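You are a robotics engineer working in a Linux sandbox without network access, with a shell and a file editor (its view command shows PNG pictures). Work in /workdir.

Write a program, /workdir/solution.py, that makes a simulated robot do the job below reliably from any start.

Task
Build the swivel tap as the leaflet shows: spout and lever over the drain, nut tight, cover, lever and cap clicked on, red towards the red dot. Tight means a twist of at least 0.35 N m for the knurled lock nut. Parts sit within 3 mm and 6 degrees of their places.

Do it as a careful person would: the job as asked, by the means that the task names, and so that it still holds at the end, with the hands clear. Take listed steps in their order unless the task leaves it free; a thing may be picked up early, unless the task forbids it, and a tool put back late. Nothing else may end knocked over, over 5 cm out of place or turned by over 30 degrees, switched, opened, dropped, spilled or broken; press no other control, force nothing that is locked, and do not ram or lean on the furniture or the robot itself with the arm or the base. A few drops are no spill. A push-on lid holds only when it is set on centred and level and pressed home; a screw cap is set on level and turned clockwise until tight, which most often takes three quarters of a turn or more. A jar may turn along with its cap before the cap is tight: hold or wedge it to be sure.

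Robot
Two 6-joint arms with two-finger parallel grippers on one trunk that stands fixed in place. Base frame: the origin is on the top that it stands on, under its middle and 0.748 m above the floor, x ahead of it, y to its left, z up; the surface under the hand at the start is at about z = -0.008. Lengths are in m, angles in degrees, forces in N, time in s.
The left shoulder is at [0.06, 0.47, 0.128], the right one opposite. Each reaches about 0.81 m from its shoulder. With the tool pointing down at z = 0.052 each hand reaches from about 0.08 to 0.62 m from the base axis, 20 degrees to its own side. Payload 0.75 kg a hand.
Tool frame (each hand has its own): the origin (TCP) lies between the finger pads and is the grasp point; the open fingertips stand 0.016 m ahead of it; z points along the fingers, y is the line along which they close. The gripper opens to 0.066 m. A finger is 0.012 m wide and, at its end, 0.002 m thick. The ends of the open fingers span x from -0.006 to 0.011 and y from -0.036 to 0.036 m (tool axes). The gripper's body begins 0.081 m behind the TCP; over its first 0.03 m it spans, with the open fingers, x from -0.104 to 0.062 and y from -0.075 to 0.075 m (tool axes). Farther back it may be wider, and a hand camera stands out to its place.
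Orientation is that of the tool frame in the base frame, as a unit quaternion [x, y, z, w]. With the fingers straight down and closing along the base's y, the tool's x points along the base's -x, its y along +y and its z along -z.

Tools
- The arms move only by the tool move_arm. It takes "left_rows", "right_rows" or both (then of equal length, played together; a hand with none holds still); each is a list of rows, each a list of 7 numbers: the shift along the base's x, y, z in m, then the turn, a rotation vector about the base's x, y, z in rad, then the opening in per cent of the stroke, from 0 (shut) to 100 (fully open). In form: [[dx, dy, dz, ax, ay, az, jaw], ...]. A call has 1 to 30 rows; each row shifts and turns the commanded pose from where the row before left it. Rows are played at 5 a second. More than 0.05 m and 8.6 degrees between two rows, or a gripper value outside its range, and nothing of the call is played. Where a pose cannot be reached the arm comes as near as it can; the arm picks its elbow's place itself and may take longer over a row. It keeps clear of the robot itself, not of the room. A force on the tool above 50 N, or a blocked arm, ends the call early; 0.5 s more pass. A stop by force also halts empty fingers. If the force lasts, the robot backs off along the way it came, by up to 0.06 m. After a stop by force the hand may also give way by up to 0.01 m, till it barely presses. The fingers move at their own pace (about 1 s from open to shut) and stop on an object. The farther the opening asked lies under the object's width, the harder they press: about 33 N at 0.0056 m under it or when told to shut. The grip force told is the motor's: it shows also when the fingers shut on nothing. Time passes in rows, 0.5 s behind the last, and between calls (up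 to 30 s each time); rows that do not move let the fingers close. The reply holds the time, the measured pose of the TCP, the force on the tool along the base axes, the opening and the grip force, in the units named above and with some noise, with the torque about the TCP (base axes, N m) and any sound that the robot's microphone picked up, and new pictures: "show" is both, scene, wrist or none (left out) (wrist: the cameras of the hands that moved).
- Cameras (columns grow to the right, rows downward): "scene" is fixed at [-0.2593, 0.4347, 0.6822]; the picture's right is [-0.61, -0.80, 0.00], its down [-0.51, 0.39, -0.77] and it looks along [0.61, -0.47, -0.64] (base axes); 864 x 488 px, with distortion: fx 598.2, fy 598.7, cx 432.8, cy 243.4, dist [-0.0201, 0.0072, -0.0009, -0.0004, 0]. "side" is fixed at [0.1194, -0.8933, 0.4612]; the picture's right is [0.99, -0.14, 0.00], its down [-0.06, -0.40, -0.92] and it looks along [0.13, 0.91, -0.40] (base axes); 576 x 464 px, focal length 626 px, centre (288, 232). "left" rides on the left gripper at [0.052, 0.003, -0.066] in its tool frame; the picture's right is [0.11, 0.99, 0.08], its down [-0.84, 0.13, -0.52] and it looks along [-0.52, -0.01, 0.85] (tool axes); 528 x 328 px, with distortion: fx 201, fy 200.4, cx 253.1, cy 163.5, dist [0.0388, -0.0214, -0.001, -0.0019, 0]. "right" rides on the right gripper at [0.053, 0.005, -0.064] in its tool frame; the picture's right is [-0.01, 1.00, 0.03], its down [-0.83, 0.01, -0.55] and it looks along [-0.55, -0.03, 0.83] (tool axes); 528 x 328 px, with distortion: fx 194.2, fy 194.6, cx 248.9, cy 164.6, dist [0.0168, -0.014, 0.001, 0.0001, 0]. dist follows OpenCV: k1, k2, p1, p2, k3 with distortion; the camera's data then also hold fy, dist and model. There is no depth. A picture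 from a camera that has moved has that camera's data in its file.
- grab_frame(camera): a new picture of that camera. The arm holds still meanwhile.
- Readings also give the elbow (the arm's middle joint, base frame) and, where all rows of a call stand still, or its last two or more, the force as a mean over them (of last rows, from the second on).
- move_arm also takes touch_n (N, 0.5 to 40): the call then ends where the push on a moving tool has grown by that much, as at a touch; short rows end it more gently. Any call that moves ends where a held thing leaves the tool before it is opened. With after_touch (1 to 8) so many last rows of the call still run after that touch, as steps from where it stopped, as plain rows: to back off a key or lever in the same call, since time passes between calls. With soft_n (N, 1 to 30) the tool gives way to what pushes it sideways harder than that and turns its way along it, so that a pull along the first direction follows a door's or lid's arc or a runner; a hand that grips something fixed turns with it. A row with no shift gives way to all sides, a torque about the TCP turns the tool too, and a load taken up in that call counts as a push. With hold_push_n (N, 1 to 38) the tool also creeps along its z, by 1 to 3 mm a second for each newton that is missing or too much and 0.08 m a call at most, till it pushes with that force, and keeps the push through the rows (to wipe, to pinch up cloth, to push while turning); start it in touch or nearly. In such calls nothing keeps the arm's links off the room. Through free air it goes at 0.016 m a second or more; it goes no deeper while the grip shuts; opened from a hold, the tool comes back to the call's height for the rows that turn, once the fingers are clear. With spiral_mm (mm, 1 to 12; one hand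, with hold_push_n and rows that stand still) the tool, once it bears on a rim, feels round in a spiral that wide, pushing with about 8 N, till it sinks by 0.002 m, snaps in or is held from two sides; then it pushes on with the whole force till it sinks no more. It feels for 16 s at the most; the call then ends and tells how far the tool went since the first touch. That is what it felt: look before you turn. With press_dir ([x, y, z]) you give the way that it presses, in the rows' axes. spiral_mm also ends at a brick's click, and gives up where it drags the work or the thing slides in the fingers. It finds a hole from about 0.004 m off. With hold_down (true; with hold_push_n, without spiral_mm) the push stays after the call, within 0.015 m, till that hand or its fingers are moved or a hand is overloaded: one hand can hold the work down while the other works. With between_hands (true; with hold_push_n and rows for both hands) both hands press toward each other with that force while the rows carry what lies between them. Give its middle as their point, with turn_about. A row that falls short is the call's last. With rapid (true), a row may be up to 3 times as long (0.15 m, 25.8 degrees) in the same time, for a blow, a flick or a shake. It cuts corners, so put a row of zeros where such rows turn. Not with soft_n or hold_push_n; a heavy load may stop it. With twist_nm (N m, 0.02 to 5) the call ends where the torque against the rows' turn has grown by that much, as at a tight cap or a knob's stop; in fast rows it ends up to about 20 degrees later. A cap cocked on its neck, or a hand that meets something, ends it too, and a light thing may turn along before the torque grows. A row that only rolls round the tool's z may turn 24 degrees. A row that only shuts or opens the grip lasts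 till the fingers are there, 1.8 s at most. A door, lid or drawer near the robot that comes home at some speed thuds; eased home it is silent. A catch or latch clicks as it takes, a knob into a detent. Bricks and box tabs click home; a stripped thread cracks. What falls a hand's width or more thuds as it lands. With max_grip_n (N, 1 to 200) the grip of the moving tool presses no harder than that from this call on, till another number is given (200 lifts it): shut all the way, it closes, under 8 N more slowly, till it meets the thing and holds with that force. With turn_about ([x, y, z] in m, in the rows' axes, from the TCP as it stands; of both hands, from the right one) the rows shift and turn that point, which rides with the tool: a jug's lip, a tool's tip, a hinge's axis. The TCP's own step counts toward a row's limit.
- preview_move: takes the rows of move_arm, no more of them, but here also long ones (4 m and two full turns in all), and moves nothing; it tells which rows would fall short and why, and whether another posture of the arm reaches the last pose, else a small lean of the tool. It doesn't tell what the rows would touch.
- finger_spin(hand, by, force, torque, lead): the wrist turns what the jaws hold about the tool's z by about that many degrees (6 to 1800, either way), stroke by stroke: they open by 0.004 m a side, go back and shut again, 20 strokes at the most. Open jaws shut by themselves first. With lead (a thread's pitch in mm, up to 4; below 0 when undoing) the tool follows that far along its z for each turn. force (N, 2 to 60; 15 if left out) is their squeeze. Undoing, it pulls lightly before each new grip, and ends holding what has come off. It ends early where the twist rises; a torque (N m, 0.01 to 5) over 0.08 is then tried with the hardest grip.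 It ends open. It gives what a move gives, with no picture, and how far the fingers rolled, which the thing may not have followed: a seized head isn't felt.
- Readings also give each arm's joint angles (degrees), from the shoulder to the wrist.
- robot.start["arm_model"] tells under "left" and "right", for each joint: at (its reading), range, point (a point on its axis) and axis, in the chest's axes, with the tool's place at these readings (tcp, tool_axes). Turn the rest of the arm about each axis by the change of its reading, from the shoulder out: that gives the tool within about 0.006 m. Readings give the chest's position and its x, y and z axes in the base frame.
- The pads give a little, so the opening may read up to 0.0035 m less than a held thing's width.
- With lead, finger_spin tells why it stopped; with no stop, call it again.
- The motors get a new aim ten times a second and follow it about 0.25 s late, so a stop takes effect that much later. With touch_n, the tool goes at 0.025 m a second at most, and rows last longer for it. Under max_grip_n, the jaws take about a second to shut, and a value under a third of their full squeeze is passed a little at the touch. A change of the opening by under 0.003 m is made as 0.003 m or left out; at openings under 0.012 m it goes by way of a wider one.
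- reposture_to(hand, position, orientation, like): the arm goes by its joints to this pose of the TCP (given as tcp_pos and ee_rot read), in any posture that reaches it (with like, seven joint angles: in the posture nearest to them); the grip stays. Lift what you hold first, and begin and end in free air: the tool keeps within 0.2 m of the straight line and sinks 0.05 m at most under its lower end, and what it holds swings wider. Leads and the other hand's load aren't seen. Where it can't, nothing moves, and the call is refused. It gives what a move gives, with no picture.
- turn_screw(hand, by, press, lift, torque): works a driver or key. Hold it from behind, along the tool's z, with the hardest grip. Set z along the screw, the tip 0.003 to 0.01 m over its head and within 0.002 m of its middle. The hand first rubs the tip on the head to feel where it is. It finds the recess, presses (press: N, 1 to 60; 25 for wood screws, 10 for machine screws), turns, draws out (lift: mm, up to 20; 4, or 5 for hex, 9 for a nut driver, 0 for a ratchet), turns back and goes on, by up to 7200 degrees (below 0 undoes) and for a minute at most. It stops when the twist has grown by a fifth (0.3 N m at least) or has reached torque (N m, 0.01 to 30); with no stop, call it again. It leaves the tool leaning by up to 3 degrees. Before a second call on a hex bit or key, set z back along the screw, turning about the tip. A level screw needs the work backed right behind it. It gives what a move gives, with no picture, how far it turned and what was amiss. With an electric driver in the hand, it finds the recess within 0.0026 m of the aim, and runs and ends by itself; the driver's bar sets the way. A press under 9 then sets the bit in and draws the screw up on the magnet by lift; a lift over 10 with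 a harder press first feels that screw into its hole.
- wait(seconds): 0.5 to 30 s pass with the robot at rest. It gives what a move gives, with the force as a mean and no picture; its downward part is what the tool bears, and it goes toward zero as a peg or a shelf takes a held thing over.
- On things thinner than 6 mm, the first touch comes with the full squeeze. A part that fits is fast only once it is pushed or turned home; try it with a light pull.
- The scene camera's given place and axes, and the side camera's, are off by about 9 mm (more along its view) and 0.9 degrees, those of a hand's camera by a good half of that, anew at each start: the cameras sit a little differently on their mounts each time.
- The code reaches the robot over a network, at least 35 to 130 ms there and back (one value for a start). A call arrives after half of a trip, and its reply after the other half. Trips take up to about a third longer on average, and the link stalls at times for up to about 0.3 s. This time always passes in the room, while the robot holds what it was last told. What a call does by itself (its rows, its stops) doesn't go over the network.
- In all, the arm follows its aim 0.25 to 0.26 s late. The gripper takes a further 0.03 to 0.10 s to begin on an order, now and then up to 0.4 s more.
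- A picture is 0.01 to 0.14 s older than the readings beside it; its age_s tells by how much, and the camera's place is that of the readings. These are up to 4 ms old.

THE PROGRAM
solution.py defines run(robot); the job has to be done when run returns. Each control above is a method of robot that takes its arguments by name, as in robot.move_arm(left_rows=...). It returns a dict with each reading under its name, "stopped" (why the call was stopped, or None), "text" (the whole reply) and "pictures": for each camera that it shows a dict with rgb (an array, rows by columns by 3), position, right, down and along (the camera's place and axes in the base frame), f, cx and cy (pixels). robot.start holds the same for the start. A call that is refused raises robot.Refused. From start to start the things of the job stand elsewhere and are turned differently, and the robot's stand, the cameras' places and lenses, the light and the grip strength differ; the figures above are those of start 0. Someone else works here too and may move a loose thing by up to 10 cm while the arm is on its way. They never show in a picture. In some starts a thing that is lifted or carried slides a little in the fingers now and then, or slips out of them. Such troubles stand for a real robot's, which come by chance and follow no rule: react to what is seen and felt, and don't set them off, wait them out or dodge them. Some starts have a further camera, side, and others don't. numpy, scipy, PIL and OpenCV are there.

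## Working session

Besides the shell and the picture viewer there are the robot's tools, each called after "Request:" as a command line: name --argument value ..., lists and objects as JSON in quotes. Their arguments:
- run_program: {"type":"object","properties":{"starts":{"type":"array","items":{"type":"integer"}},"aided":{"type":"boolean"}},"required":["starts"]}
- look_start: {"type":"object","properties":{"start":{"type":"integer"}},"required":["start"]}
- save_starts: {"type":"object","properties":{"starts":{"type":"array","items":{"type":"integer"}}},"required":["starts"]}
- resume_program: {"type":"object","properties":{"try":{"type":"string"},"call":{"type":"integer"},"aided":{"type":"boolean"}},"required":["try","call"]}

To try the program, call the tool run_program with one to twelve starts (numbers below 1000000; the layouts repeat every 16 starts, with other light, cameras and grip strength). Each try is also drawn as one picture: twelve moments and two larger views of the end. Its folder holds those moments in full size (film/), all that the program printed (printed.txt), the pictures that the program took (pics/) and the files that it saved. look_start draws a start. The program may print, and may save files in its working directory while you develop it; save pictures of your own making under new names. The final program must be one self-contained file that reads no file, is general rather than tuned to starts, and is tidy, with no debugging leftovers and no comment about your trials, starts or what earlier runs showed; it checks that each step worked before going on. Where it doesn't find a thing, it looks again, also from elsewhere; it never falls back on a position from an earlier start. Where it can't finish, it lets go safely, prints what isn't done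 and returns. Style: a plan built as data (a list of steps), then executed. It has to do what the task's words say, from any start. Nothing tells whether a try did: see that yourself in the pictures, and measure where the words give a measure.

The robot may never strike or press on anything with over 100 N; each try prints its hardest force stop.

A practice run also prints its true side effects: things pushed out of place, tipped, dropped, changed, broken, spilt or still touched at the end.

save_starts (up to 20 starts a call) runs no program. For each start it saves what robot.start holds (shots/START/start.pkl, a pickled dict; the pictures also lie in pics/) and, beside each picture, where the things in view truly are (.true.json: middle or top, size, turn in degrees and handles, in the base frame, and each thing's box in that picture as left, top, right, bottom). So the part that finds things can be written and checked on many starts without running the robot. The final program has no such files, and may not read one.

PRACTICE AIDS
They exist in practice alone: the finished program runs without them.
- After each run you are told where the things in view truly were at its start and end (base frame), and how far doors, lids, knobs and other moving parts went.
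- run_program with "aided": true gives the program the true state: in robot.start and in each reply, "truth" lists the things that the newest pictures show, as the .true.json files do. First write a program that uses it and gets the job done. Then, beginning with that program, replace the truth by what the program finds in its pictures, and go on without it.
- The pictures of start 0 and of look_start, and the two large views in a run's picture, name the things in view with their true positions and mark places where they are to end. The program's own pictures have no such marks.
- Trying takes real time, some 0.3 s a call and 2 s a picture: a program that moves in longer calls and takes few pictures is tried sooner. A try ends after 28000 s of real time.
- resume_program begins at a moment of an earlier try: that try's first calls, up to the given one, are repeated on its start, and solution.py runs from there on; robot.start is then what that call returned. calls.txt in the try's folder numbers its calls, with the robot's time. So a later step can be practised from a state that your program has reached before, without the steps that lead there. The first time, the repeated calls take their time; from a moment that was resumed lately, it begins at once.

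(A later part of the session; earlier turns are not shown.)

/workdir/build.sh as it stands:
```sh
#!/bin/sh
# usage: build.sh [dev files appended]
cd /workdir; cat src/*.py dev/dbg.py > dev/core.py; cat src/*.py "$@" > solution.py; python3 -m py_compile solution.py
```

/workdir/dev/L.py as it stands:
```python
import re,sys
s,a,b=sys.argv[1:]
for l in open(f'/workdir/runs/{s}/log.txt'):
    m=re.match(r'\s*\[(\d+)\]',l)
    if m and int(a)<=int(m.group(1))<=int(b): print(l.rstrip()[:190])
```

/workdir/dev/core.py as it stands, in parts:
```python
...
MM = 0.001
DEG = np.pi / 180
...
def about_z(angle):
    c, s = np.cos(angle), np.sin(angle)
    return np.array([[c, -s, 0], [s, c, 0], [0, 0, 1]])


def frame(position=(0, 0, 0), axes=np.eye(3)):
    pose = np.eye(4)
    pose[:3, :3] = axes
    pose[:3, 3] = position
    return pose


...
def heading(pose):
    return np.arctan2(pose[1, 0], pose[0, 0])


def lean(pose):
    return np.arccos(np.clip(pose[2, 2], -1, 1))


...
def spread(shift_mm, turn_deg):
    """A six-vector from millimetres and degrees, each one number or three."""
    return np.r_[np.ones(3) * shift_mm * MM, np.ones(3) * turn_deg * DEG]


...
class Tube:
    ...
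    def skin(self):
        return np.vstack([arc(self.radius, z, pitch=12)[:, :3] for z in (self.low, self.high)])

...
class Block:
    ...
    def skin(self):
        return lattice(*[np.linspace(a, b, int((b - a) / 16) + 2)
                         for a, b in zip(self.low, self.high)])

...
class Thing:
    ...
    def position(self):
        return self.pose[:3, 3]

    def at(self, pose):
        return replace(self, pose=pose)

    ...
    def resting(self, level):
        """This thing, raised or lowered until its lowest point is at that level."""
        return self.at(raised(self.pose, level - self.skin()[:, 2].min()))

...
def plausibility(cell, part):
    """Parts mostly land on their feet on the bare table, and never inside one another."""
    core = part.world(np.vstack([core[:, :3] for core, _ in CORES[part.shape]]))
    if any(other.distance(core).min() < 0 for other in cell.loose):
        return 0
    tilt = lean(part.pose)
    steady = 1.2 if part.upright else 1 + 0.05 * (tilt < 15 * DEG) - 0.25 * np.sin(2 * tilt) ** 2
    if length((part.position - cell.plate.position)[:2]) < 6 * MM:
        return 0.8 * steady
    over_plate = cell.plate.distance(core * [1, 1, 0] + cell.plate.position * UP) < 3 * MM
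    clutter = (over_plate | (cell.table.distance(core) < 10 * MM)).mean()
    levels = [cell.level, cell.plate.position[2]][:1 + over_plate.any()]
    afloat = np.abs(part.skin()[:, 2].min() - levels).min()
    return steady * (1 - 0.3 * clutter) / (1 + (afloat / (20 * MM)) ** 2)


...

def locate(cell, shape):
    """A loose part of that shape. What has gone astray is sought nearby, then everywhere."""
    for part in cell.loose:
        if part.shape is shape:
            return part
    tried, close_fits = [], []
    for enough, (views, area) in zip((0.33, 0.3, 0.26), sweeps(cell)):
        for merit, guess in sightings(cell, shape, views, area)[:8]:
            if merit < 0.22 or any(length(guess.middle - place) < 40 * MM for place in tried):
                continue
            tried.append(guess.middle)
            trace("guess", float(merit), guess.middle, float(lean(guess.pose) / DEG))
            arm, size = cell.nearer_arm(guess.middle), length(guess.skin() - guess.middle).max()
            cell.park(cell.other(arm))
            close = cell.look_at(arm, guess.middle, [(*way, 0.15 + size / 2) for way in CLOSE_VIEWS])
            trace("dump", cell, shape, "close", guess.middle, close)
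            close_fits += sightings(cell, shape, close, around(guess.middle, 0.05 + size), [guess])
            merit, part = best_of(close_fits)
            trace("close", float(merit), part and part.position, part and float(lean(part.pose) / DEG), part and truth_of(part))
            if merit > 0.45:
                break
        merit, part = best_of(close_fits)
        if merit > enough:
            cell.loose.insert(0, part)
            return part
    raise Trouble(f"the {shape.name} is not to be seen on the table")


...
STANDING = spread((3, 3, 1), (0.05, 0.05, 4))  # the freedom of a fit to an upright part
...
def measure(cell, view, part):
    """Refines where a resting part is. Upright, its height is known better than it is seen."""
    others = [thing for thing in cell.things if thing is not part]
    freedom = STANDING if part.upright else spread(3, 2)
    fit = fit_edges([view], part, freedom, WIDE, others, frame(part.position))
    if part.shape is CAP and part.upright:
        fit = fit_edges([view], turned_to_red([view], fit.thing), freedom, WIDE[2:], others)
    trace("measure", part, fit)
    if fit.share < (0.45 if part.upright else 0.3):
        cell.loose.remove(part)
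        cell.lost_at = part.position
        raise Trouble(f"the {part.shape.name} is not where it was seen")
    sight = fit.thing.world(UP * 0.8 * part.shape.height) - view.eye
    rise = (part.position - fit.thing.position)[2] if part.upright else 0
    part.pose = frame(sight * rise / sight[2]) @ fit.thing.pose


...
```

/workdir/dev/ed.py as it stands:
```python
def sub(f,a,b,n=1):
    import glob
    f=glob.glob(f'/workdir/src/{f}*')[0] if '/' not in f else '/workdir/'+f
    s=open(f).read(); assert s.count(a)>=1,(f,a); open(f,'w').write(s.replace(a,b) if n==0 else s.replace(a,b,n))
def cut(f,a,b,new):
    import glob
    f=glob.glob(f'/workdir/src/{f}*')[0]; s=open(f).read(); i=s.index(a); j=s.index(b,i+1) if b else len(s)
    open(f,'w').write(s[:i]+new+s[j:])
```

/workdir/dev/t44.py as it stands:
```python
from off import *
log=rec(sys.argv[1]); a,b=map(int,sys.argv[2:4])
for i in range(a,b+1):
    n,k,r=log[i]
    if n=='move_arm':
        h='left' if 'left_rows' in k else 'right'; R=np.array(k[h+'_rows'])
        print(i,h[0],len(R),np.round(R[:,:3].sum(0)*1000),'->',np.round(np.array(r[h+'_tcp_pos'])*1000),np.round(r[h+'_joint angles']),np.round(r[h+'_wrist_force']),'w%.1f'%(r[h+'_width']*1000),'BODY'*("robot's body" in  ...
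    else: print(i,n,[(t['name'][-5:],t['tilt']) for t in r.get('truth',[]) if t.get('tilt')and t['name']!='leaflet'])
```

Request:
run_program --starts '[1,13,14,12]' --aided true

```text
start 1: the program ran to its end; ended at 913 s after 267 calls; force stops 0; side effects: none; picture: runs/045_start1/film.png
truly, at the start (base frame, m): slide ring middle [0.295, 0.434, -0.002], turned 24.0 degrees; chrome spout middle [0.385, -0.091, 0.014], turned 172.0 degrees; slide ring middle [0.068, 0.179, -0.002], turned 104.0 degrees; tap cartridge middle [0.311, 0.25, 0.025], turned -107.0 degrees; knurled lock nut middle [0.23, -0.33, 0.001], turned 120.0 degrees; dome cover middle [0.113, -0.305, 0.006], turned -176.0 degrees; tap lever middle [0.438, 0.23, 0.008], turned -57.0 degrees; index cap middle [0.205, -0.036, -0.002], turned 56.0 degrees; plumbing toolbox lid middle [0.711, 0.508, 0.172], turned to -0.0 degrees (shut 0.0, open 105.0); duct tape middle [0.566, -0.433, 0.019], turned -115.0 degrees; plumbing toolbox middle [0.712, 0.508, 0.059], turned -96.0 degrees
truly, at the end (base frame, m): slide ring middle [0.295, 0.434, -0.002], turned 24.0 degrees; chrome spout middle [0.344, -0.399, 0.013], turned -85.0 degrees; slide ring middle [0.068, 0.179, -0.002], turned 104.0 degrees; tap cartridge middle [0.311, 0.25, 0.025], turned -107.0 degrees; knurled lock nut middle [0.23, -0.33, 0.001], turned 120.0 degrees; dome cover middle [0.113, -0.305, 0.006], turned -176.0 degrees; tap lever middle [0.416, 0.346, 0.008], turned 13.0 degrees; index cap middle [0.277, -0.145, 0.003], turned -134.0 degrees; plumbing toolbox lid middle [0.711, 0.508, 0.172], turned to -0.0 degrees (shut 0.0, open 105.0); leaflet middle [0.651, 0.002, 0.124], turned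 -96.0 degrees; plumbing toolbox middle [0.712, 0.508, 0.059], turned -96.0 degrees; duct tape middle [0.566, -0.433, 0.019], turned -115.0 degrees
truly, parts that move: plumbing toolbox lid turns from 0 (shut) to 105 (open) degrees: -0 at the start, -0 to -0 on the way, -0 at the end
spout side 93:0/178
cap side 184:154/90 the fingers do not get down beside the cap
lever side 230:177/176 267:1/0

start 13: the program ran to its end; ended at 1310 s after 334 calls; force stops 0; side effects: none; picture: runs/045_start13/film.png
truly, at the start (base frame, m): slide ring middle [0.18, 0.024, -0.004], turned 6.0 degrees; chrome spout middle [0.338, 0.231, 0.012], turned 177.0 degrees; slide ring middle [0.17, 0.187, -0.004], turned -39.0 degrees; tap cartridge middle [0.206, -0.499, 0.022], turned -99.0 degrees; knurled lock nut middle [0.441, -0.067, 0.0], turned -15.0 degrees; dome cover middle [0.022, -0.266, 0.004], turned -49.0 degrees; tap lever middle [0.342, -0.256, 0.006], turned -160.0 degrees; index cap middle [0.187, -0.294, -0.003], turned 104.0 degrees; leaflet middle [0.6, -0.111, 0.123], turned -96.0 degrees; plumbing toolbox lid middle [0.576, 0.373, 0.148], turned to -0.0 degrees (shut 0.0, open 105.0); plumbing toolbox middle [0.577, 0.373, 0.05], turned -107.0 degrees
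truly, at the end (base frame, m): slide ring middle [0.18, 0.024, -0.004], turned 6.0 degrees; chrome spout middle [0.29, 0.157, 0.012], turned 150.0 degrees; slide ring middle [0.17, 0.187, -0.004], turned -39.0 degrees; tap cartridge middle [0.206, -0.499, 0.022], turned -99.0 degrees; knurled lock nut middle [0.441, -0.067, 0.0], turned -15.0 degrees; dome cover middle [0.022, -0.266, 0.004], turned -49.0 degrees; tap lever middle [0.364, -0.305, 0.006], turned -134.0 degrees; index cap middle [0.214, -0.2, -0.003], turned -6.0 degrees; duct tape middle [0.592, -0.598, 0.015], turned 137.0 degrees; leaflet middle [0.6, -0.111, 0.123], turned -96.0 degrees; plumbing toolbox lid middle [0.576, 0.373, 0.148], turned to -0.0 degrees (shut 0.0, open 105.0); plumbing toolbox middle [0.577, 0.373, 0.05], turned -107.0 degrees
truly, parts that move: plumbing toolbox lid turns from 0 (shut) to 105 (open) degrees: -0 at the start, -0 to -0 on the way, -0 at the end
spout flip 166:89/90 204:1/0 235:0/0
cap side 265:0/0
lever side 296:175/176 334:0/0

start 14: the program ran to its end; ended at 578 s after 173 calls; force stops 0; side effects: none; picture: runs/045_start14/film.png
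truly, at the start (base frame, m): slide ring middle [0.271, 0.302, 0.001], turned 94.0 degrees; chrome spout middle [0.218, 0.174, 0.017], turned 82.0 degrees; slide ring middle [0.136, 0.056, 0.001], turned -43.0 degrees; tap cartridge middle [0.261, -0.322, 0.027], turned 85.0 degrees; knurled lock nut middle [0.209, -0.283, 0.004], turned 178.0 degrees; dome cover middle [0.194, -0.17, 0.009], turned 54.0 degrees; tap lever middle [0.347, -0.206, 0.011], turned -50.0 degrees; index cap middle [0.286, -0.355, 0.001], turned 126.0 degrees; leaflet middle [0.572, -0.017, 0.137], turned -87.0 degrees
truly, at the end (base frame, m): 
truly, parts that move: plumbing toolbox lid turns from 0 (shut) to 105 (open) degrees: -0 at the start, -0 to -0 on the way, -0 at the end
spout side no toss 72:0/0
cap side 100:0/None
lever side 133:176/None 173:0/None

start 12: the program ran to its end; ended at 873 s after 242 calls; force stops 0; side effects: none; picture: runs/045_start12/film.png
truly, at the start (base frame, m): slide ring middle [0.267, 0.108, -0.004], turned 57.0 degrees; chrome spout middle [0.36, -0.169, 0.011], turned 56.0 degrees; slide ring middle [0.294, 0.255, -0.004], turned -155.0 degrees; tap cartridge middle [0.186, -0.303, 0.021], turned 160.0 degrees; knurled lock nut middle [0.069, -0.249, -0.001], turned -77.0 degrees; dome cover middle [0.244, -0.416, 0.004], turned -96.0 degrees; tap lever middle [0.378, 0.169, 0.006], turned 164.0 degrees; index cap middle [0.032, -0.303, -0.003], turned -99.0 degrees; leaflet middle [0.583, -0.048, 0.124], turned -102.0 degrees; plumbing toolbox lid middle [0.728, 0.361, 0.157], turned to -0.0 degrees (shut 0.0, open 105.0)
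truly, at the end (base frame, m): slide ring middle [0.267, 0.108, -0.004], turned 57.0 degrees; chrome spout middle [0.316, -0.222, 0.011], turned -71.0 degrees; slide ring middle [0.294, 0.255, -0.004], turned -155.0 degrees; tap cartridge middle [0.186, -0.303, 0.021], turned 160.0 degrees; knurled lock nut middle [0.069, -0.249, -0.001], turned -77.0 degrees; dome cover middle [0.244, -0.416, 0.004], turned -96.0 degrees; tap lever middle [0.395, 0.208, 0.004], turned 136.0 degrees; index cap middle [0.361, -0.378, -0.003], turned 167.0 degrees; plumbing toolbox lid middle [0.728, 0.361, 0.157], turned to -0.0 degrees (shut 0.0, open 105.0); leaflet middle [0.583, -0.048, 0.124], turned -102.0 degrees; plumbing toolbox middle [0.729, 0.36, 0.053], turned -104.0 degrees; duct tape middle [0.439, -0.624, 0.018], turned -87.0 degrees
truly, parts that move: plumbing toolbox lid turns from 0 (shut) to 105 (open) degrees: -0 at the start, -0 to -0 on the way, -0 at the end
spout flip 105:90/90 141:0/0
cap flip 180:179/180 the fingers do not get down beside the cap
lever side 226:175/176 stopped in row 6 (left hand): the held thing left the tool;
```

```bash
cd /workdir/dev; export OMP_NUM_THREADS=1; (timeout 550 python3 t46.py '045_start1' m > /tmp/a.txt 2>&1 &  timeout 550 python3 t46.py '045_start1[23]' m2 > /tmp/b.txt 2>&1; wait); cat /tmp/a.txt /tmp/b.txt | sed 's/np.float64//g; s/ [0-9]*s$//'; python3 L.py 045_start12 178 242;  python3 L.py 045_start13 80 170 | cut -c1-110; python3 t44.py 045_start12 184 191; cd ..; python3 -c "
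import cv2,numpy as np
a,b=cv2.imread('pics/m.png'),cv2.imread('pics/m2.png'); cv2.imwrite('pics/m.png',np.vstack([a,b]))"
```

```text
1_93 spout 0.71 lean 0 low 0 flip ((0.65), 178) TRUE d14 t178
1_127 cap 0.22 lean 75 low 2 flip ((0.17), 100) TRUE d173 t90
1_136 cap 0.37 lean 172 low 1 flip ((0.33), 81) TRUE d7 t90
1_145 cap 0.27 lean 59 low 5 flip ((0.23), 153) TRUE d271 t90
1_177 cap 0.27 lean 92 low -4 flip ((0.15), 76) TRUE d289 t90
1_184 cap 0.25 lean 77 low 6 flip ((0.13), 104) TRUE d497 t90
1_230 lever 0.49 lean 177 low 0 flip ((0.26), 14) TRUE d8 t176
1_267 lever 0.67 lean 1 low 2 flip ((0.37), 172) TRUE d10 t0
12_98 spout 0.43 lean 90 low -1 flip ((0.21), 90) TRUE d12 t90
12_105 spout 0.17 lean 0 low 9 flip TRUE d39 t90
12_141 spout 0.80 lean 0 low -0 flip ((0.48), 179) TRUE d13 t0
12_172 cap 0.41 lean 178 low -4 flip ((0.22), 45) TRUE d9 t180
12_180 cap 0.21 lean 110 low -3 flip ((0.2), 67) TRUE d256 t180
12_226 lever 0.51 lean 175 low 0 flip ((0.3), 8) TRUE d13 t176
13_96 spout 0.28 lean 89 low 0 flip ((0.19), 177) TRUE d25 t90
13_129 spout 0.15 lean 20 low -8 flip ((0.11), 88) TRUE d973 t90
13_166 spout 0.14 lean 90 low 6 flip TRUE d923 t90
13_204 spout 0.62 lean 2 low 2 flip ((0.38), 179) TRUE d15 t0
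13_235 spout 0.74 lean 0 low 0 flip ((0.45), 179) TRUE d14 t0
13_265 cap 0.66 lean 0 low 0 flip ((0.13), 174) TRUE d4 t0
13_296 lever 0.52 lean 175 low 0 flip ((0.34), 0) TRUE d13 t176
13_334 lever 0.75 lean 0 low 0 flip ((0.41), 168) TRUE d13 t0
[180] close 0.417 [ 0.3623 -0.382  -0.0045] 179 true-est [-1.  4. -3.] yaw 114 tilt 180
[180] RIGHT cap right 34.6 179 4.13 47 128
[183] measure cap [-0.2 -4.5 -8.8 | -2.0 0.1 -0.0] 0.86/88 lean 177.2 true-est [-1.  8.  5.] yaw 113 tilt 180
[185] measure cap [-0.1 -0.9 2.0 | -1.8 -1.4 0.1] 0.62/88 lean 175.2 true-est [-1.  9.  3.] yaw 113 tilt 180
[198] measure lever [1.0 1.1 -0.2 | 0.0 -0.0 0.1] 0.55/170 lean 0.0 true-est [-5.  2.  2.] yaw 0 tilt 0
[200] measure lever [-1.0 -1.3 2.2 | -0.0 -0.0 0.0] 0.69/169 lean 0.0 true-est [-4.  3. -0.] yaw 0 tilt 0
[205] closed [0.7 0.3 0.3 | 0.0 -0.2 -0.0] l w46.2 g33 F[-2.  1.  2.]
[218] guess 0.553 [ 0.4221  0.1973 -0.0023] 178
[226] close 0.505 [0.4381 0.2116 0.0171] 175 true-est [-49. -34. -30.] yaw 179 tilt 176
[226] RIGHT lever left 16.1 175 40.4 71 64
[229] measure lever [-0.2 -0.5 -1.9 | 0.9 2.5 1.3] 0.75/122 lean 175.8 true-est [-48. -34. -28.] yaw 178 tilt 176
[231] measure lever [0.9 0.3 0.0 | -1.1 2.1 0.1] 0.72/117 lean 176.8 true-est [-49. -34. -28.] yaw 178 tilt 176
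[235] closed [-0.1 0.0 0.2 | 0.0 -0.2 0.0] l w46.9 g33 F[ 1. -1.  0.]
   [236]>> stopped in row 6 (left hand): the held thing left the tool; the commanded pose is now the measured one
[87] guess 0.34 [0.2905 0.4173 0.0117] 8.54e-07
[96] close 0.295 [0.2437 0.3707 0.0204] 88.6 true-est [ -7.  60. -39.] yaw -91 tilt 90
[121] guess 0.282 [ 0.5462 -0.6404  0.0203] 6.84
[129] close 0.295 [0.2437 0.3707 0.0204] 88.6 true-est [ -7.  60. -39.] yaw -91 tilt 90
[154] guess 0.233 [-0.1355 -0.5025  0.0117] 0
[166] close 0.295 [0.2437 0.3707 0.0204] 88.6 true-est [ -7.  60. -39.] yaw -91 tilt 90
[166] RIGHT spout left 17 88.6 4.05 62 28
[170] measure spout [-2.6 -3.5 -3.2 | -4.3 2.8 -0.1] 0.66/106 lean 88.8 true-est [ -4.  63. -36.] yaw -91 tilt
184 r 6 [ -0.  -4. -33.] -> [ 362. -383.   14.] [ 12.   7.   0. 127.   9.  47.  94.] [-0.  1. -1.] w33.7 
185 grab_frame [('x cap', 180)]
186 r 3 [-0. -3.  1.] -> [ 363. -386.   16.] [ 12.   6.   0. 127.   7.  45.  97.] [ 2.  0. -1.] w33.7 
187 r 3 [-1. -0. -1.] -> [ 362. -387.   14.] [ 13.   6.   0. 127.   6.  46.  97.] [0. 0. 0.] w33.7 
188 r 5 [ 0. -0. -9.] -> [ 362. -386.   10.] [ 13.   7.   0. 128.   6.  44.  97.] [-2. -1. 12.] w34.1 
189 l 4 [ 0. -1.  1.] -> [271. 458. 282.] [  3. -27.   0. 106.   0. 101.   3.] [-3. -0. -2.] w66.0 
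190 l 2 [0. 0. 0.] -> [271. 458. 282.] [  3. -27.   0. 106.   0. 101.   3.] [-1. -0. -2.] w66.0 
191 l 4 [-0. -0. -1.] -> [271. 458. 282.] [  3. -27.   0. 106.   0. 101.   3.] [-1.  0. -0.] w66.0 
```

View /workdir/pics/m.png

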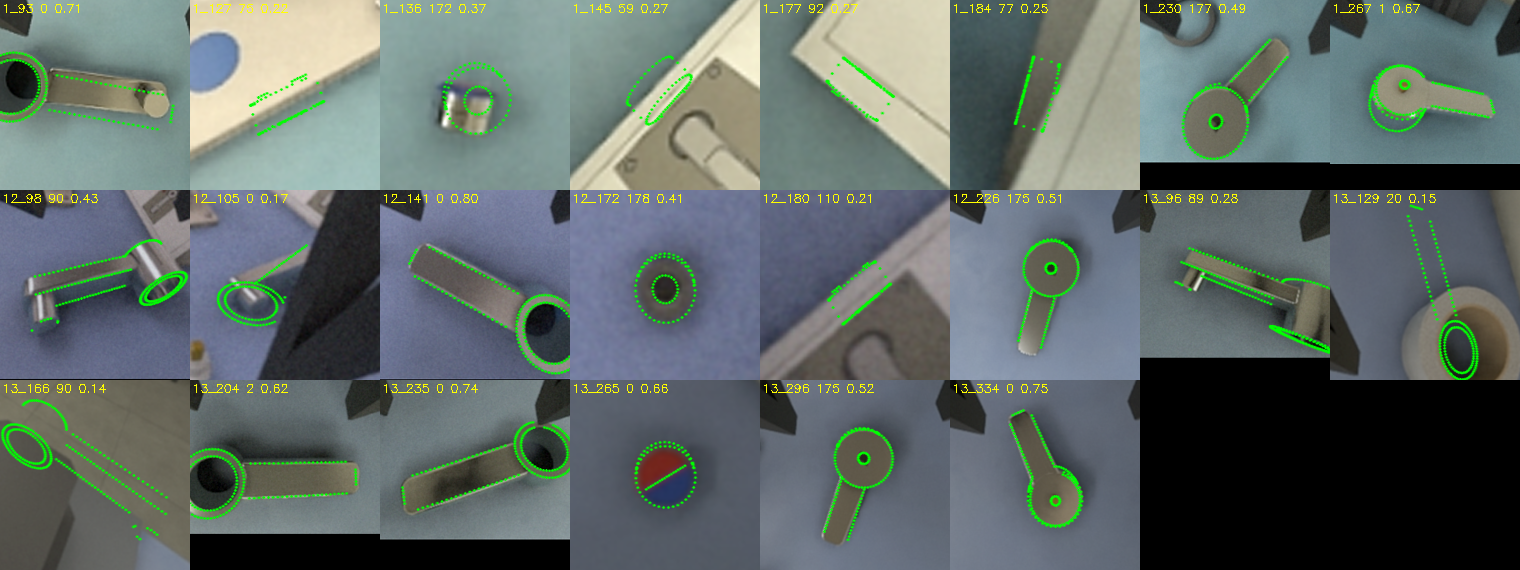

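```bash
cd /workdir/dev; python3 - <<'E'
from ed import *
sub('65',"steady = 1.2 if part.upright else 1 + 0.05 * (tilt < 15 * DEG) - 0.25 * np.sin(2 * tilt) ** 2","steady = 1 + 0.04 * (tilt < 15 * DEG) - 0.25 * np.sin(2 * tilt) ** 2")
sub('65','def locate','''def settled(cell, part):
    """The part, upright and resting on the table or the plate if it is nearly so."""
    if lean(part.pose) * np.ptp(part.shape.skin()[:, 0]) < 7:
        part = part.at(frame(part.position, about_z(heading(part.pose))))
    for level in (cell.level, cell.plate.position[2]):
        if part.skin()[:, 2].min() < level + 5 * MM:
            return part.resting(level)
    return part


def locate''')
sub('65',"""            cell.loose.insert(0, part)
            return part
    raise""","""            cell.loose.insert(0, settled(cell, part))
            return cell.loose[0]
    raise""")
sub('65',"if merit > 0.45:","if merit > 0.4:")
sub('75',"rise = (part.position - fit.thing.position)[2] if part.upright else 0","rise = (part.middle - fit.thing.middle)[2]")
sub('75',"freedom = STANDING if part.upright else spread(3, 2)","freedom = STANDING if part.upright else spread((3, 3, 1), (0.5, 0.5, 3))")
E
cd ..; ./build.sh dev/dbg.py dev/h.py; python3 -c "import solution"
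```

```text
(no output)
```

Request:
run_program --starts '[112,114,201,203,205,207]' --aided true

```text
start 112: the program ran to its end; ended at 1199 s after 607 calls; force stops 0; side effects: none; picture: runs/046_start112/film.png
truly, at the start (base frame, m): slide ring middle [0.326, 0.245, -0.004], turned 76.0 degrees; chrome spout middle [0.47, 0.144, 0.013], turned -174.0 degrees; slide ring middle [0.191, 0.221, -0.004], turned 60.0 degrees; tap cartridge middle [0.197, -0.017, 0.024], turned 19.0 degrees; knurled lock nut middle [0.23, -0.279, 0.0], turned -34.0 degrees; dome cover middle [0.325, -0.37, 0.005], turned 65.0 degrees; tap lever middle [0.403, -0.095, 0.007], turned -150.0 degrees; index cap middle [0.371, -0.249, -0.003], turned -52.0 degrees; leaflet middle [0.64, 0.093, 0.131], turned -81.0 degrees
truly, at the end (base frame, m): slide ring middle [0.384, 0.061, 0.096], turned 86.0 degrees; chrome spout middle [0.328, 0.051, 0.07], turned -80.0 degrees; slide ring middle [0.385, 0.061, 0.044], turned 175.0 degrees; tap cartridge middle [0.383, 0.061, 0.113], turned -78.0 degrees; knurled lock nut middle [0.385, 0.061, 0.113], turned 78.0 degrees; dome cover middle [0.385, 0.061, 0.114], turned -165.0 degrees; tap lever middle [0.351, 0.056, 0.145], turned -81.0 degrees; index cap middle [0.384, 0.061, 0.16], turned -80.0 degrees; plumbing toolbox lid middle [0.58, 0.573, 0.155], turned to -0.0 degrees (shut 0.0, open 105.0)
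truly, parts that move: plumbing toolbox lid turns from 0 (shut) to 105 (open) degrees: -0 at the start, -0 to -0 on the way, -0 at the end
TROUBLE 443 stopped in row 6 (right hand): the held thing left the tool; the comma
calls 606 t 1035
   TRUE ring z36.1, spout z42.6 a-0 t1, cartridge z74.2 a2, ring z83.5 t1, cover z92.8, nut z96.5, lever z119.8 a-1, cap z143.0 a-0

start 114: the program ran to its end; ended at 1307 s after 633 calls; force stops 1, the hardest at 69 N; side effects: none; picture: runs/046_start114/film.png
truly, at the start (base frame, m): slide ring middle [0.333, 0.157, -0.005], turned -50.0 degrees; chrome spout middle [0.425, 0.273, 0.01], turned 180.0 degrees; slide ring middle [0.112, 0.246, -0.005], turned 78.0 degrees; tap cartridge middle [0.407, -0.126, 0.02], turned -31.0 degrees; knurled lock nut middle [0.265, -0.295, -0.002], turned -82.0 degrees; dome cover middle [0.116, -0.216, 0.003], turned 13.0 degrees; tap lever middle [0.272, -0.116, 0.005], turned 155.0 degrees; index cap middle [0.237, -0.415, -0.004], turned -105.0 degrees; leaflet middle [0.601, -0.066, 0.121], turned -95.0 degrees
truly, at the end (base frame, m): slide ring middle [0.351, -0.022, 0.038], turned -175.0 degrees; chrome spout middle [0.303, 0.0, 0.061], turned -115.0 degrees; slide ring middle [0.35, -0.021, 0.086], turned 130.0 degrees; tap cartridge middle [0.349, -0.021, 0.1], turned -103.0 degrees; knurled lock nut middle [0.351, -0.022, 0.101], turned -176.0 degrees; dome cover middle [0.351, -0.021, 0.102], turned 168.0 degrees; tap lever middle [0.321, -0.014, 0.129], turned -104.0 degrees; index cap middle [0.351, -0.022, 0.143], turned -104.0 degrees; plumbing toolbox lid middle [0.683, 0.385, 0.166], turned to -0.0 degrees (shut 0.0, open 105.0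); duct tape middle [0.489, -0.56, 0.014], turned -136.0 degrees; leaflet middle [0.601, -0.066, 0.121], turned -95.0 degrees
truly, parts that move: plumbing toolbox lid turns from 0 (shut) to 105 (open) degrees: -0 at the start, -0 to -0 on the way, -0 at the end
TROUBLE 433 the lever is not where it was seen
TROUBLE 473 the right arm cannot reach [ 0.364 -0.022  0.143]
calls 632 t 1164
   TRUE ring z38.8, spout z41.9 a-13 t2, cartridge z75.9 a-1, ring z86.1 t2, cover z95.4 t1, nut z99.5, lever z122.1 a-2, cap z144.8 a-2

start 201: the program ran to its end; ended at 1083 s after 569 calls; force stops 0; side effects: none; picture: runs/046_start201/film.png
truly, at the start (base frame, m): slide ring middle [0.092, 0.206, -0.001], turned -88.0 degrees; chrome spout middle [0.435, 0.197, 0.014], turned 131.0 degrees; slide ring middle [0.307, 0.461, -0.001], turned -20.0 degrees; tap cartridge middle [0.142, -0.206, 0.024], turned 15.0 degrees; knurled lock nut middle [0.352, -0.088, 0.002], turned -102.0 degrees; dome cover middle [0.111, 0.073, 0.007], turned 96.0 degrees; tap lever middle [0.282, -0.087, 0.008], turned -22.0 degrees; index cap middle [0.215, -0.22, -0.001], turned -92.0 degrees; leaflet middle [0.594, -0.007, 0.129], turned -109.0 degrees
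truly, at the end (base frame, m): slide ring middle [0.35, 0.046, 0.043], turned 122.0 degrees; chrome spout middle [0.298, 0.06, 0.067], turned -106.0 degrees; slide ring middle [0.35, 0.046, 0.092], turned 150.0 degrees; tap cartridge middle [0.348, 0.046, 0.107], turned -106.0 degrees; dome cover middle [0.35, 0.045, 0.108], turned -173.0 degrees; tap lever middle [0.32, 0.054, 0.137], turned -107.0 degrees; index cap middle [0.35, 0.045, 0.151], turned -105.0 degrees; duct tape middle [0.543, -0.482, 0.019], turned -66.0 degrees
truly, parts that move: plumbing toolbox lid turns from 0 (shut) to 105 (open) degrees: -0 at the start, -0 to -0 on the way, -0 at the end
calls 568 t 919
   TRUE ring z36.2, spout z43.2 a-2 t1, cartridge z74.3 a-2, ring z84.3, cover z93.3, lever z120.4 a-3, cap z143.4 a-1

start 203: the program ran to its end; ended at 1337 s after 637 calls; force stops 0; side effects: none; picture: runs/046_start203/film.png
truly, at the start (base frame, m): slide ring middle [0.106, 0.237, 0.002], turned 85.0 degrees; chrome spout middle [0.268, 0.306, 0.018], turned -50.0 degrees; slide ring middle [0.222, 0.413, 0.002], turned 78.0 degrees; tap cartridge middle [0.058, 0.135, 0.028], turned 100.0 degrees; knurled lock nut middle [0.162, -0.266, 0.006], turned -105.0 degrees; dome cover middle [0.255, -0.064, 0.011], turned -164.0 degrees; tap lever middle [0.345, -0.216, 0.012], turned 174.0 degrees; index cap middle [0.164, -0.159, 0.003], turned -108.0 degrees; leaflet middle [0.578, 0.094, 0.14], turned -76.0 degrees
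truly, at the end (base frame, m): slide ring middle [0.306, 0.112, 0.096], turned 85.0 degrees; chrome spout middle [0.253, 0.104, 0.071], turned -82.0 degrees; slide ring middle [0.307, 0.112, 0.047], turned -94.0 degrees; tap cartridge middle [0.305, 0.111, 0.112], turned -82.0 degrees; knurled lock nut middle [0.307, 0.111, 0.112], turned -107.0 degrees; dome cover middle [0.307, 0.111, 0.112], turned -153.0 degrees; tap lever middle [0.276, 0.106, 0.142], turned -80.0 degrees; index cap middle [0.307, 0.111, 0.156], turned -84.0 degrees; plumbing toolbox lid middle [0.516, 0.58, 0.17], turned to -0.0 degrees (shut 0.0, open 105.0); leaflet middle [0.578, 0.094, 0.14], turned -76.0 degrees
truly, parts that move: plumbing toolbox lid turns from 0 (shut) to 105 (open) degrees: -0 at the start, -0 to -0 on the way, -0 at the end
TROUBLE 72 the slide ring is not where it was seen
TROUBLE 88 stopped in row 15 (left hand): the held thing left the tool; the comma
calls 636 t 1164
   TRUE ring z35.3 t180, spout z42.3 a-1 t1, cartridge z73.0 a-1, ring z84.0 t1, cover z91.9, nut z96.9, lever z119.7 a1, cap z142.5 a-3

start 205: the program ran to its end; ended at 1084 s after 552 calls; force stops 0; side effects: none; picture: runs/046_start205/film.png
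truly, at the start (base frame, m): slide ring middle [0.18, 0.024, -0.004], turned 6.0 degrees; chrome spout middle [0.338, 0.231, 0.012], turned 177.0 degrees; slide ring middle [0.17, 0.187, -0.004], turned -39.0 degrees; tap cartridge middle [0.206, -0.499, 0.022], turned -99.0 degrees; knurled lock nut middle [0.441, -0.067, 0.0], turned -15.0 degrees; dome cover middle [0.022, -0.266, 0.004], turned -49.0 degrees; tap lever middle [0.342, -0.256, 0.006], turned -160.0 degrees; index cap middle [0.187, -0.294, -0.003], turned 104.0 degrees; leaflet middle [0.6, -0.111, 0.123], turned -96.0 degrees; plumbing toolbox lid middle [0.576, 0.373, 0.148], turned to -0.0 degrees (shut 0.0, open 105.0); plumbing toolbox middle [0.577, 0.373, 0.05], turned -107.0 degrees
truly, at the end (base frame, m): slide ring middle [0.324, -0.092, 0.041], turned 98.0 degrees; chrome spout middle [0.271, -0.09, 0.064], turned -92.0 degrees; slide ring middle [0.324, -0.092, 0.088], turned -132.0 degrees; tap cartridge middle [0.322, -0.092, 0.103], turned -93.0 degrees; knurled lock nut middle [0.324, -0.092, 0.104], turned 31.0 degrees; dome cover middle [0.324, -0.092, 0.104], turned 129.0 degrees; tap lever middle [0.293, -0.092, 0.133], turned -90.0 degrees; index cap middle [0.324, -0.093, 0.147], turned -92.0 degrees; plumbing toolbox lid middle [0.576, 0.373, 0.148], turned to -0.0 degrees (shut 0.0, open 105.0); plumbing toolbox middle [0.577, 0.373, 0.05], turned -107.0 degrees; leaflet middle [0.6, -0.111, 0.123], turned -96.0 degrees
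truly, parts that move: plumbing toolbox lid turns from 0 (shut) to 105 (open) degrees: -0 at the start, -0 to -0 on the way, -0 at the end
calls 551 t 976
   TRUE ring z35.8, spout z41.9 a-0 t1, cartridge z73.4 a-1, ring z83.6 t1, cover z91.7, nut z95.8, lever z119.2 a2, cap z142.5 a-0

start 207: the program ran to its end; ended at 1078 s after 561 calls; force stops 0; side effects: none; picture: runs/046_start207/film.png
truly, at the start (base frame, m): slide ring middle [0.34, 0.222, -0.004], turned 51.0 degrees; chrome spout middle [0.433, -0.168, 0.013], turned -64.0 degrees; slide ring middle [0.096, 0.203, -0.004], turned -16.0 degrees; tap cartridge middle [0.374, -0.08, 0.024], turned -133.0 degrees; knurled lock nut middle [0.302, -0.302, 0.0], turned 36.0 degrees; dome cover middle [0.235, -0.191, 0.005], turned 170.0 degrees; tap lever middle [0.291, 0.392, 0.007], turned -19.0 degrees; index cap middle [0.031, -0.157, -0.003], turned 87.0 degrees; plumbing toolbox lid middle [0.491, 0.578, 0.162], turned to -0.0 degrees (shut 0.0, open 105.0); plumbing toolbox middle [0.492, 0.578, 0.055], turned -79.0 degrees; leaflet middle [0.567, 0.141, 0.125], turned -80.0 degrees
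truly, at the end (base frame, m): slide ring middle [0.291, 0.068, 0.094], turned 134.0 degrees; chrome spout middle [0.236, 0.058, 0.068], turned -80.0 degrees; slide ring middle [0.292, 0.068, 0.044], turned -156.0 degrees; tap cartridge middle [0.29, 0.067, 0.111], turned -82.0 degrees; knurled lock nut middle [0.292, 0.068, 0.111], turned -84.0 degrees; dome cover middle [0.292, 0.068, 0.112], turned 79.0 degrees; tap lever middle [0.259, 0.062, 0.143], turned -82.0 degrees; index cap middle [0.291, 0.067, 0.157], turned -82.0 degrees; plumbing toolbox lid middle [0.491, 0.578, 0.162], turned to -0.0 degrees (shut 0.0, open 105.0); leaflet middle [0.567, 0.141, 0.125], turned -80.0 degrees; plumbing toolbox middle [0.492, 0.578, 0.055], turned -79.0 degrees
truly, parts that move: plumbing toolbox lid turns from 0 (shut) to 105 (open) degrees: -0 at the start, -0 to -0 on the way, -0 at the end
calls 560 t 915
   TRUE ring z35.8, spout z42.4 a0 t1, cartridge z73.7 a-2, ring z84.2, cover z92.7, nut z96.5, lever z120.2 a-2, cap z142.9 a-2
```

```bash
cd /workdir; head -20 runs/046_start114/log.txt | cut -c1-170; grep -n "passed its limit" runs/046_start114/log.txt; python3 dev/L.py 046_start114 335 520 | grep -v " down \| own \|press\| tap " | cut -c1-150
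```

```text
[66] stock slide ring 0.704 true-est [-3.  2.  3.] yaw 0 tilt 0
[66] stock slide ring 0.538 true-est [-3.  1.  3.] yaw 0 tilt 0
[66] stock lock nut 0.78 true-est [-3.  2.  3.] yaw 0 tilt 0
[66] stock cover 0.349 true-est [-3.  2.  3.] yaw 0 tilt 0
[66] stock spout 0.472 true-est [-4.  2.  3.] yaw -1 tilt 0
[66] stock cartridge 0.559 true-est [-2.  2.  3.] yaw -2 tilt 0
[66] stock cap 0.417 true-est [-3.  4.  3.] yaw 1 tilt 0
[66] stock lever 0.419 true-est [-3.  2.  3.] yaw 2 tilt 0
[66] stock cover 0.349 true-est [-3.  2.  3.] yaw 0 tilt 0
DONE find the plate and the parts 66 158
   TRUE 
plate [ 0.3533 -0.0236 -0.0028] 0.0009724989143189639 1.0 8
checkpoint 67 1
[67] == slide ring left 2.34 True -10
[70] measure slide ring [0.4 0.5 -0.2 | 0.0 -0.0 -0.0] 0.88/181 lean 0.0 true-est [-4.  1.  4.] yaw 0 tilt 0
[72] measure slide ring [-0.5 0.4 0.2 | 0.0 -0.0 -0.0] 0.88/181 lean 0.0 true-est [-3.  1.  3.] yaw 0 tilt 0
[79] closed [-0.4 0.0 0.8 | -0.0 0.0 0.2] l w50.2 g33 F[1. 2. 0.]
[81]   own slide ring [-0.4 0.0 0.4 | 0.0 -0.0 -0.0] 0.83/162 lean 0.6 true-est [-3.  1.  3.] yaw 0 tilt 0
[81] load slide ring [-0.4 0.0 0.4 | 0.0 -0.0 -0.0] 0.83/161 lean 0.6 true-est [-3.  1.  3.] yaw 0 tilt 0 l w50.2 g33 F[ 0.  1. -2.]
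[82] posts 24 0.266
294:   [484]>> stopped in row 4 (right hand): the force on the tool passed its limit at 69 N (the readings are from after the stop); the commanded pose is now the measured one
[335] shut [-1.0 -1.2 0.3 | -0.3 0.2 0.1] r w44.2 g33 F[5. 8. 3.]
   [336]>> stopped in row 13 (right hand): the torque grew by the amount asked; the commanded pose is now the measured one
[336] turn 92 True [ 0.34 -0.65 -0.75] [-0.0008 -0.0011 -0.0002] r w44.2 g32 F[-1.  2. -1.]
[349] shut [-0.9 -1.0 -0.8 | -0.2 0.0 -0.0] r w44.2 g33 F[1. 2. 0.]
[350] twist [0.04 0.01 0.84] [-0.9 -1.1 -0.8 | -0.3 0.1 -0.2] r w44.2 g33 F[-2. -4.  1.]
[354] nut lock nut [0.6 0.6 -0.4 | 0.0 0.0 -0.0] 0.80/112 lean 0.0 true-est [-3.  1.  3.] yaw 0 tilt 0 96.4
[359] swing spout [0.3 -0.3 0.5 | 0.0 0.0 -7.1] 0.49/84 lean 0.0 true-est [-3.  3. -2.] yaw 76 tilt 2 l w65.6 g0 F[-3.  6. -2.]
[367] swing spout [0.3 -0.3 0.3 | 0.0 0.0 -0.6] 0.54/82 lean 0.0 true-est [-3.  3. -2.] yaw 70 tilt 2 l w65.6 g0 F[ 1. -2. -1.]
[368] == cover right 1.69 True 0
[371] measure cover [-1.5 -0.1 1.3 | 0.0 0.0 -0.0] 0.74/152 lean 0.0 true-est [-1.  2.  2.] yaw 0 tilt 0
[373] measure cover [-0.3 -1.1 1.9 | 0.0 -0.0 -0.0] 0.68/151 lean 0.0 true-est [-1.  3.  2.] yaw 0 tilt 0
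[378] closed [0.6 0.7 0.2 | 0.1 -0.1 -0.2] r w51.6 g33 F[-0.  0.  1.]
[380] load cover [-0.9 -1.5 2.0 | 0.0 -0.1 -0.0] 0.79/128 lean 0.3 true-est [-1.  3.  2.] yaw 0 tilt 0 r w51.6 g33 F[ 1. -1. -0.]
[382] posts 18 0.272
[386] load cover [-0.2 -0.1 -0.5 | -0.1 0.1 0.0] 0.69/232 lean 0.6 true-est [-3.  1.  2.] yaw 0 tilt 1 r w51.6 g33 F[-3. -5. -2.]
[390] over [-1.2 -2.0 6.0 | 7.0 -4.5 -0.1] r w51.6 g33 F[2. 4. 0.]
[391] touch [-0.8 -3.4 2.0 | 6.6 -4.6 0.0] r w51.6 g33 F[2. 3. 3.]
[392] slid [0.7 0.9 1.0 | 6.8 -4.5 0.0] r w51.6 g33 F[ -8. -12.   0.]
[393] level [0.8 1.1 -3.7 | 0.4 -0.2 -0.1] r w51.6 g33 F[-10. -14.  -2.]
[394] in [0.5 0.2 -5.4 | 0.0 -0.1 0.1] r w51.6 g33 F[3. 6. 2.]
   [407]>> heard: snap
[412] SEAT cover [0.2 0.5 -0.7 | -0.0 -0.0 0.0] 0.65/220 lean 0.0 true-est [-2.  1.  3.] yaw 0 tilt 0
[428] == lever right 1.23 True 0
[433] measure lever [1.8 1.7 -1.4 | -0.0 0.0 2.2] 0.45/169 lean 0.0 true-est [-5.  0.  5.] yaw -0 tilt 0
[445] guess 0.492 [ 0.2709 -0.1268  0.0081] 10
[453] close 0.513 [ 0.2608 -0.1453 -0.0125] 0 true-est [-2.  1.  3.] yaw 2 tilt 0
[453] == lever right 1.54 True 0
[456] measure lever [-0.8 -1.6 -0.7 | -0.0 -0.0 0.5] 0.59/153 lean 0.0 true-est [-1.  3.  4.] yaw 1 tilt 0
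[458] measure lever [0.9 0.6 1.7 | 0.0 -0.0 0.4] 0.50/145 lean 0.0 true-est [-2.  2.  2.] yaw 1 tilt 0
[466] closed [-0.2 -0.3 -0.5 | -0.0 -0.2 0.1] r w46.8 g33 F[1. 2. 1.]
[468]   firm lever [-1.1 -0.6 1.4 | -0.0 -0.0 -0.1] 0.43/93 lean 0.4 true-est [-1.  3.  2.] yaw 1 tilt 1
[468] load lever [-1.1 -0.6 1.4 | -0.0 -0.0 -0.1] 0.43/93 lean 0.4 true-est [-1.  3.  2.] yaw 1 tilt 1 r w46.8 g32 F[-0. -1. -1.]
   [469]>> heard: pop
[469] posts 23 0.259
[473]   firm lever [-4.9 -0.2 -0.6 | -0.0 -0.1 -0.5] 0.42/222 lean 0.1 true-est [  6.   5. -63.] yaw 8 tilt 50
[473] load lever [2.5 0.4 1.1 | 2.0 -40.1 -0.1] 0.55/244 lean 40.2 true-est [ -1.   5. -64.] yaw 12 tilt 50 r w46.6 g32 F[-5. -8. -4.]
[482]   firm lever [1.7 -0.1 0.3 | 0.0 0.0 0.7] 0.37/107 lean 0.3 true-est [ -4.   2. -12.] yaw 2 tilt 10
[482] load lever [-1.2 -0.7 0.2 | -2.0 9.0 2.8] 0.66/120 lean 9.5 true-est [ -1.   2. -12.] yaw 0 tilt 10 r w46.6 g33 F[ 1.  3. -1.]
   [484]>> stopped in row 4 (right hand): the force on the tool passed its limit at 69 N (the readings are from after the stop); the commanded pose is
[493] guess 0.513 [ 0.3098 -0.1546  0.0037] 2.3
[501] close 0.623 [ 0.2884 -0.1564 -0.0107] 0.888 true-est [-3.  2.  2.] yaw 1 tilt 0
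[501] == lever right 1.18 True 0
[503] measure lever [0.3 -0.2 1.6 | -0.0 -0.0 0.4] 0.61/169 lean 0.0 true-est [-3.  2.  2.] yaw 0 tilt 0
[505] measure lever [-0.7 0.7 1.9 | -0.0 -0.0 -0.3] 0.70/168 lean 0.0 true-est [-3.  1.  2.] yaw 1 tilt 0
[511] closed [0.3 0.2 -0.5 | 0.0 -0.2 -0.1] r w46.8 g33 F[0. 1. 3.]
[513] load lever [-1.1 0.1 2.8 | -0.0 0.1 -0.0] 0.73/128 lean 0.4 true-est [-2.  2.  1.] yaw -0 tilt 0 r w46.8 g32 F[ 2.  1. -2.]
[515] posts 10 0.3
[518] load lever [-0.0 0.3 -0.3 | 0.1 0.0 0.4] 0.62/234 lean 0.3 true-est [-2.  1.  1.] yaw -0 tilt 0 r w46.8 g33 F[-4. -4. -3.]
```

```bash
cd /workdir; grep -E "TRUE|DONE" runs/046_start114/log.txt | cut -c1-110; grep -h " swing " runs/03[5-9]*/log.txt runs/046*/log.txt | cut -c1-110 | awk '{print $10,$11,$(NF-2),$(NF-3),$(NF-4),$(NF-5),$(NF-6)}' | head -0; for f in runs/037*/log.txt runs/046*/log.txt; do echo $f $(grep " swing " $f | sed -E 's/.* ([-0-9.]+)\] ([0-9.]+\/[0-9]+) .*yaw ([-0-9]+).*/\1:\2:t\3/'); done; python3 dev/L.py 046_start114 295 354 | grep -v " down \| own \|press\| tap " | cut -c1-150;  cd dev; python3 t44.py 046_start114 478 486
```

```text
DONE find the plate and the parts 66 158
   TRUE 
DONE slide the first ring onto the body 116 229
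   TRUE ring z38.8
DONE slide the spout on, over the drain 162 291
   TRUE ring z38.8, spout z43.0 a-1 t2
DONE slide the second ring on 203 352
   TRUE ring z38.8, spout z41.9 a69 t2, ring z86.1 t2
DONE set the cartridge in, its lug in the notch 243 405
   TRUE ring z38.8, spout z41.9 a69 t2, cartridge z75.9 a0 t1, ring z86.1 t2
DONE set the lock nut on its thread 280 466
   TRUE ring z38.8, spout z41.9 a69 t2, cartridge z75.9 a0 t1, ring z86.1 t2, nut z102.6
DONE tighten the lock nut 354 576
   TRUE ring z38.8, spout z41.9 a69 t2, cartridge z75.9 a0, ring z86.1 t2, nut z99.5
DONE swing the spout over the drain 367 592
   TRUE ring z38.8, spout z41.9 a69 t2, cartridge z75.9 a0, ring z86.1 t2, nut z99.5
DONE set the cover on 412 666
   TRUE ring z38.8, spout z45.0 a69 t1, cartridge z75.9 a0, ring z86.1 t1, cover z94.4, nut z99.5
DONE click the cover home 427 688
   TRUE ring z38.8, spout z45.0 a69 t1, cartridge z75.9 a0, ring z86.1 t1, cover z94.4, nut z99.5
DONE set the lever on, over the drain 547 1037
   TRUE ring z38.8, spout z41.9 a-13 t2, cartridge z75.9 a0, ring z86.1 t2, cover z95.4, nut z99.5, lever z122
DONE click the lever home 564 1061
   TRUE ring z38.8, spout z41.9 a-13 t2, cartridge z75.9 a0, ring z86.1 t2, cover z95.4, nut z99.5, lever z122
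DONE set the cap on, red towards the red dot 608 1130
   TRUE ring z38.8, spout z41.9 a-13 t2, cartridge z75.9 a-1, ring z86.1 t2, cover z95.4, nut z99.5, lever z12
DONE click the cap home 628 1157
   TRUE ring z38.8, spout z41.9 a-13 t2, cartridge z75.9 a-1, ring z86.1 t2, cover z95.4 t1, nut z99.5, lever 
DONE take the hands clear 631 1163
   TRUE ring z38.8, spout z41.9 a-13 t2, cartridge z75.9 a-1, ring z86.1 t2, cover z95.4 t1, nut z99.5, lever 
   TRUE ring z38.8, spout z41.9 a-13 t2, cartridge z75.9 a-1, ring z86.1 t2, cover z95.4 t1, nut z99.5, lever 
runs/037_start11/log.txt -1.8:0.86/81:t0 -1.0:0.75/80:t0 DONE swing the spout over the drain 384 721
runs/037_start12/log.txt 0.3:0.76/84:t1 DONE swing the spout over the drain 356 691
runs/037_start13/log.txt 0.1:0.80/80:t1 DONE swing the spout over the drain 355 684
runs/037_start15/log.txt 1.0:0.84/81:t-0 DONE swing the spout over the drain 357 677
runs/037_start6/log.txt -1.5:0.79/80:t0 0.0:0.75/81:t1 DONE swing the spout over the drain 410 762
runs/037_start7/log.txt 0.9:0.74/82:t2 DONE swing the spout over the drain 382 725
runs/037_start8/log.txt -1.2:0.87/83:t1 DONE swing the spout over the drain 485 905
runs/037_start9/log.txt -0.0:0.73/84:t-1 DONE swing the spout over the drain 391 711
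runs/046_start112/log.txt 0.3:0.84/83:t0 DONE swing the spout over the drain 368 588
runs/046_start114/log.txt -7.1:0.49/84:t76 -0.6:0.54/82:t70 DONE swing the spout over the drain 367 592
runs/046_start201/log.txt -0.7:0.75/84:t-1 DONE swing the spout over the drain 401 664
runs/046_start203/log.txt -0.9:0.85/80:t0 DONE swing the spout over the drain 436 810
runs/046_start205/log.txt -6.4:0.72/79:t-1 0.0:0.80/85:t-0 DONE swing the spout over the drain 386 695
runs/046_start207/log.txt 0.4:0.79/82:t0 DONE swing the spout over the drain 370 627
[304] shut [0.7 0.4 1.4 | 0.3 -0.1 -0.1] r w44.4 g33 F[3. 3. 2.]
[305] turn 226 False [ 1.05 -0.04  0.15] [-0.0032 -0.0011  0.0004] r w44.4 g33 F[-4. -7. -0.]
[312] shut [-0.0 -0.4 0.7 | -0.1 -0.0 0.1] r w44.0 g33 F[-0. -1.  0.]
[313] turn 226 False [0.63 0.26 0.12] [-0.0025 -0.001  -0.001 ] r w44.0 g32 F[4. 6. 4.]
[320] shut [-0.2 -0.7 0.2 | -0.2 0.0 -0.0] r w43.6 g32 F[ 0.  1. -0.]
[321] turn 226 False [ 1.36 -0.19  0.17] [-0.0017 -0.001  -0.0007] r w43.6 g33 F[-0. -1. -1.]
[335] shut [-1.0 -1.2 0.3 | -0.3 0.2 0.1] r w44.2 g33 F[5. 8. 3.]
   [336]>> stopped in row 13 (right hand): the torque grew by the amount asked; the commanded pose is now the measured one
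[336] turn 92 True [ 0.34 -0.65 -0.75] [-0.0008 -0.0011 -0.0002] r w44.2 g32 F[-1.  2. -1.]
[349] shut [-0.9 -1.0 -0.8 | -0.2 0.0 -0.0] r w44.2 g33 F[1. 2. 0.]
[350] twist [0.04 0.01 0.84] [-0.9 -1.1 -0.8 | -0.3 0.1 -0.2] r w44.2 g33 F[-2. -4.  1.]
[354] nut lock nut [0.6 0.6 -0.4 | 0.0 0.0 -0.0] 0.80/112 lean 0.0 true-est [-3.  1.  3.] yaw 0 tilt 0 96.4
478 l 30 [ 79. 414.  55.] -> [305. 431. 278.] [ 16. -22.   0. 103.  -8.  97.  16.] [ 4. -2.  2.] w65.6 
479 l 9 [-34.  34.   5.] -> [269. 466. 283.] [  4. -27.   0. 106.  -3. 102.   5.] [-1. -1.  2.] w65.6 
480 r 30 [-41. -98. -21.] -> [ 315. -123.  144.] [ 68.   7.   0. 105. -37.  60. -59.] [ 2.  5. -2.] w46.6 
481 r 17 [ -30.  -34. -125.] -> [ 282. -158.   26.] [ 72.  10.   0. 132. -71.  36. -65.] [ 1.  3. -1.] w46.6 
482 grab_frame [('spout', 2), (' ring', 2), ('cover', 7), ('lever', 10)]
483 r 7 [ -0.   0. -19.] -> [ 280. -157.   13.] [ 76.  16.   0. 136. -93.  43. -40.] [-3. -7. 16.] w46.6 
484 r 4 [  1.  -2. -13.] -> [ 280. -153.   14.] [ 76.  16.   0. 136. -94.  42. -40.] [1. 2. 2.] w46.6 
485 r 2 [0. 0. 0.] -> [ 280. -155.   14.] [ 76.  16.   0. 136. -94.  43. -40.] [1. 0. 0.] w65.6 
486 r 22 [ -2.  -6. 181.] -> [ 278. -160.  191.] [ 76. -11.   0. 123. -56.  54. -92.] [-1. -3. -2.] w65.6 
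```

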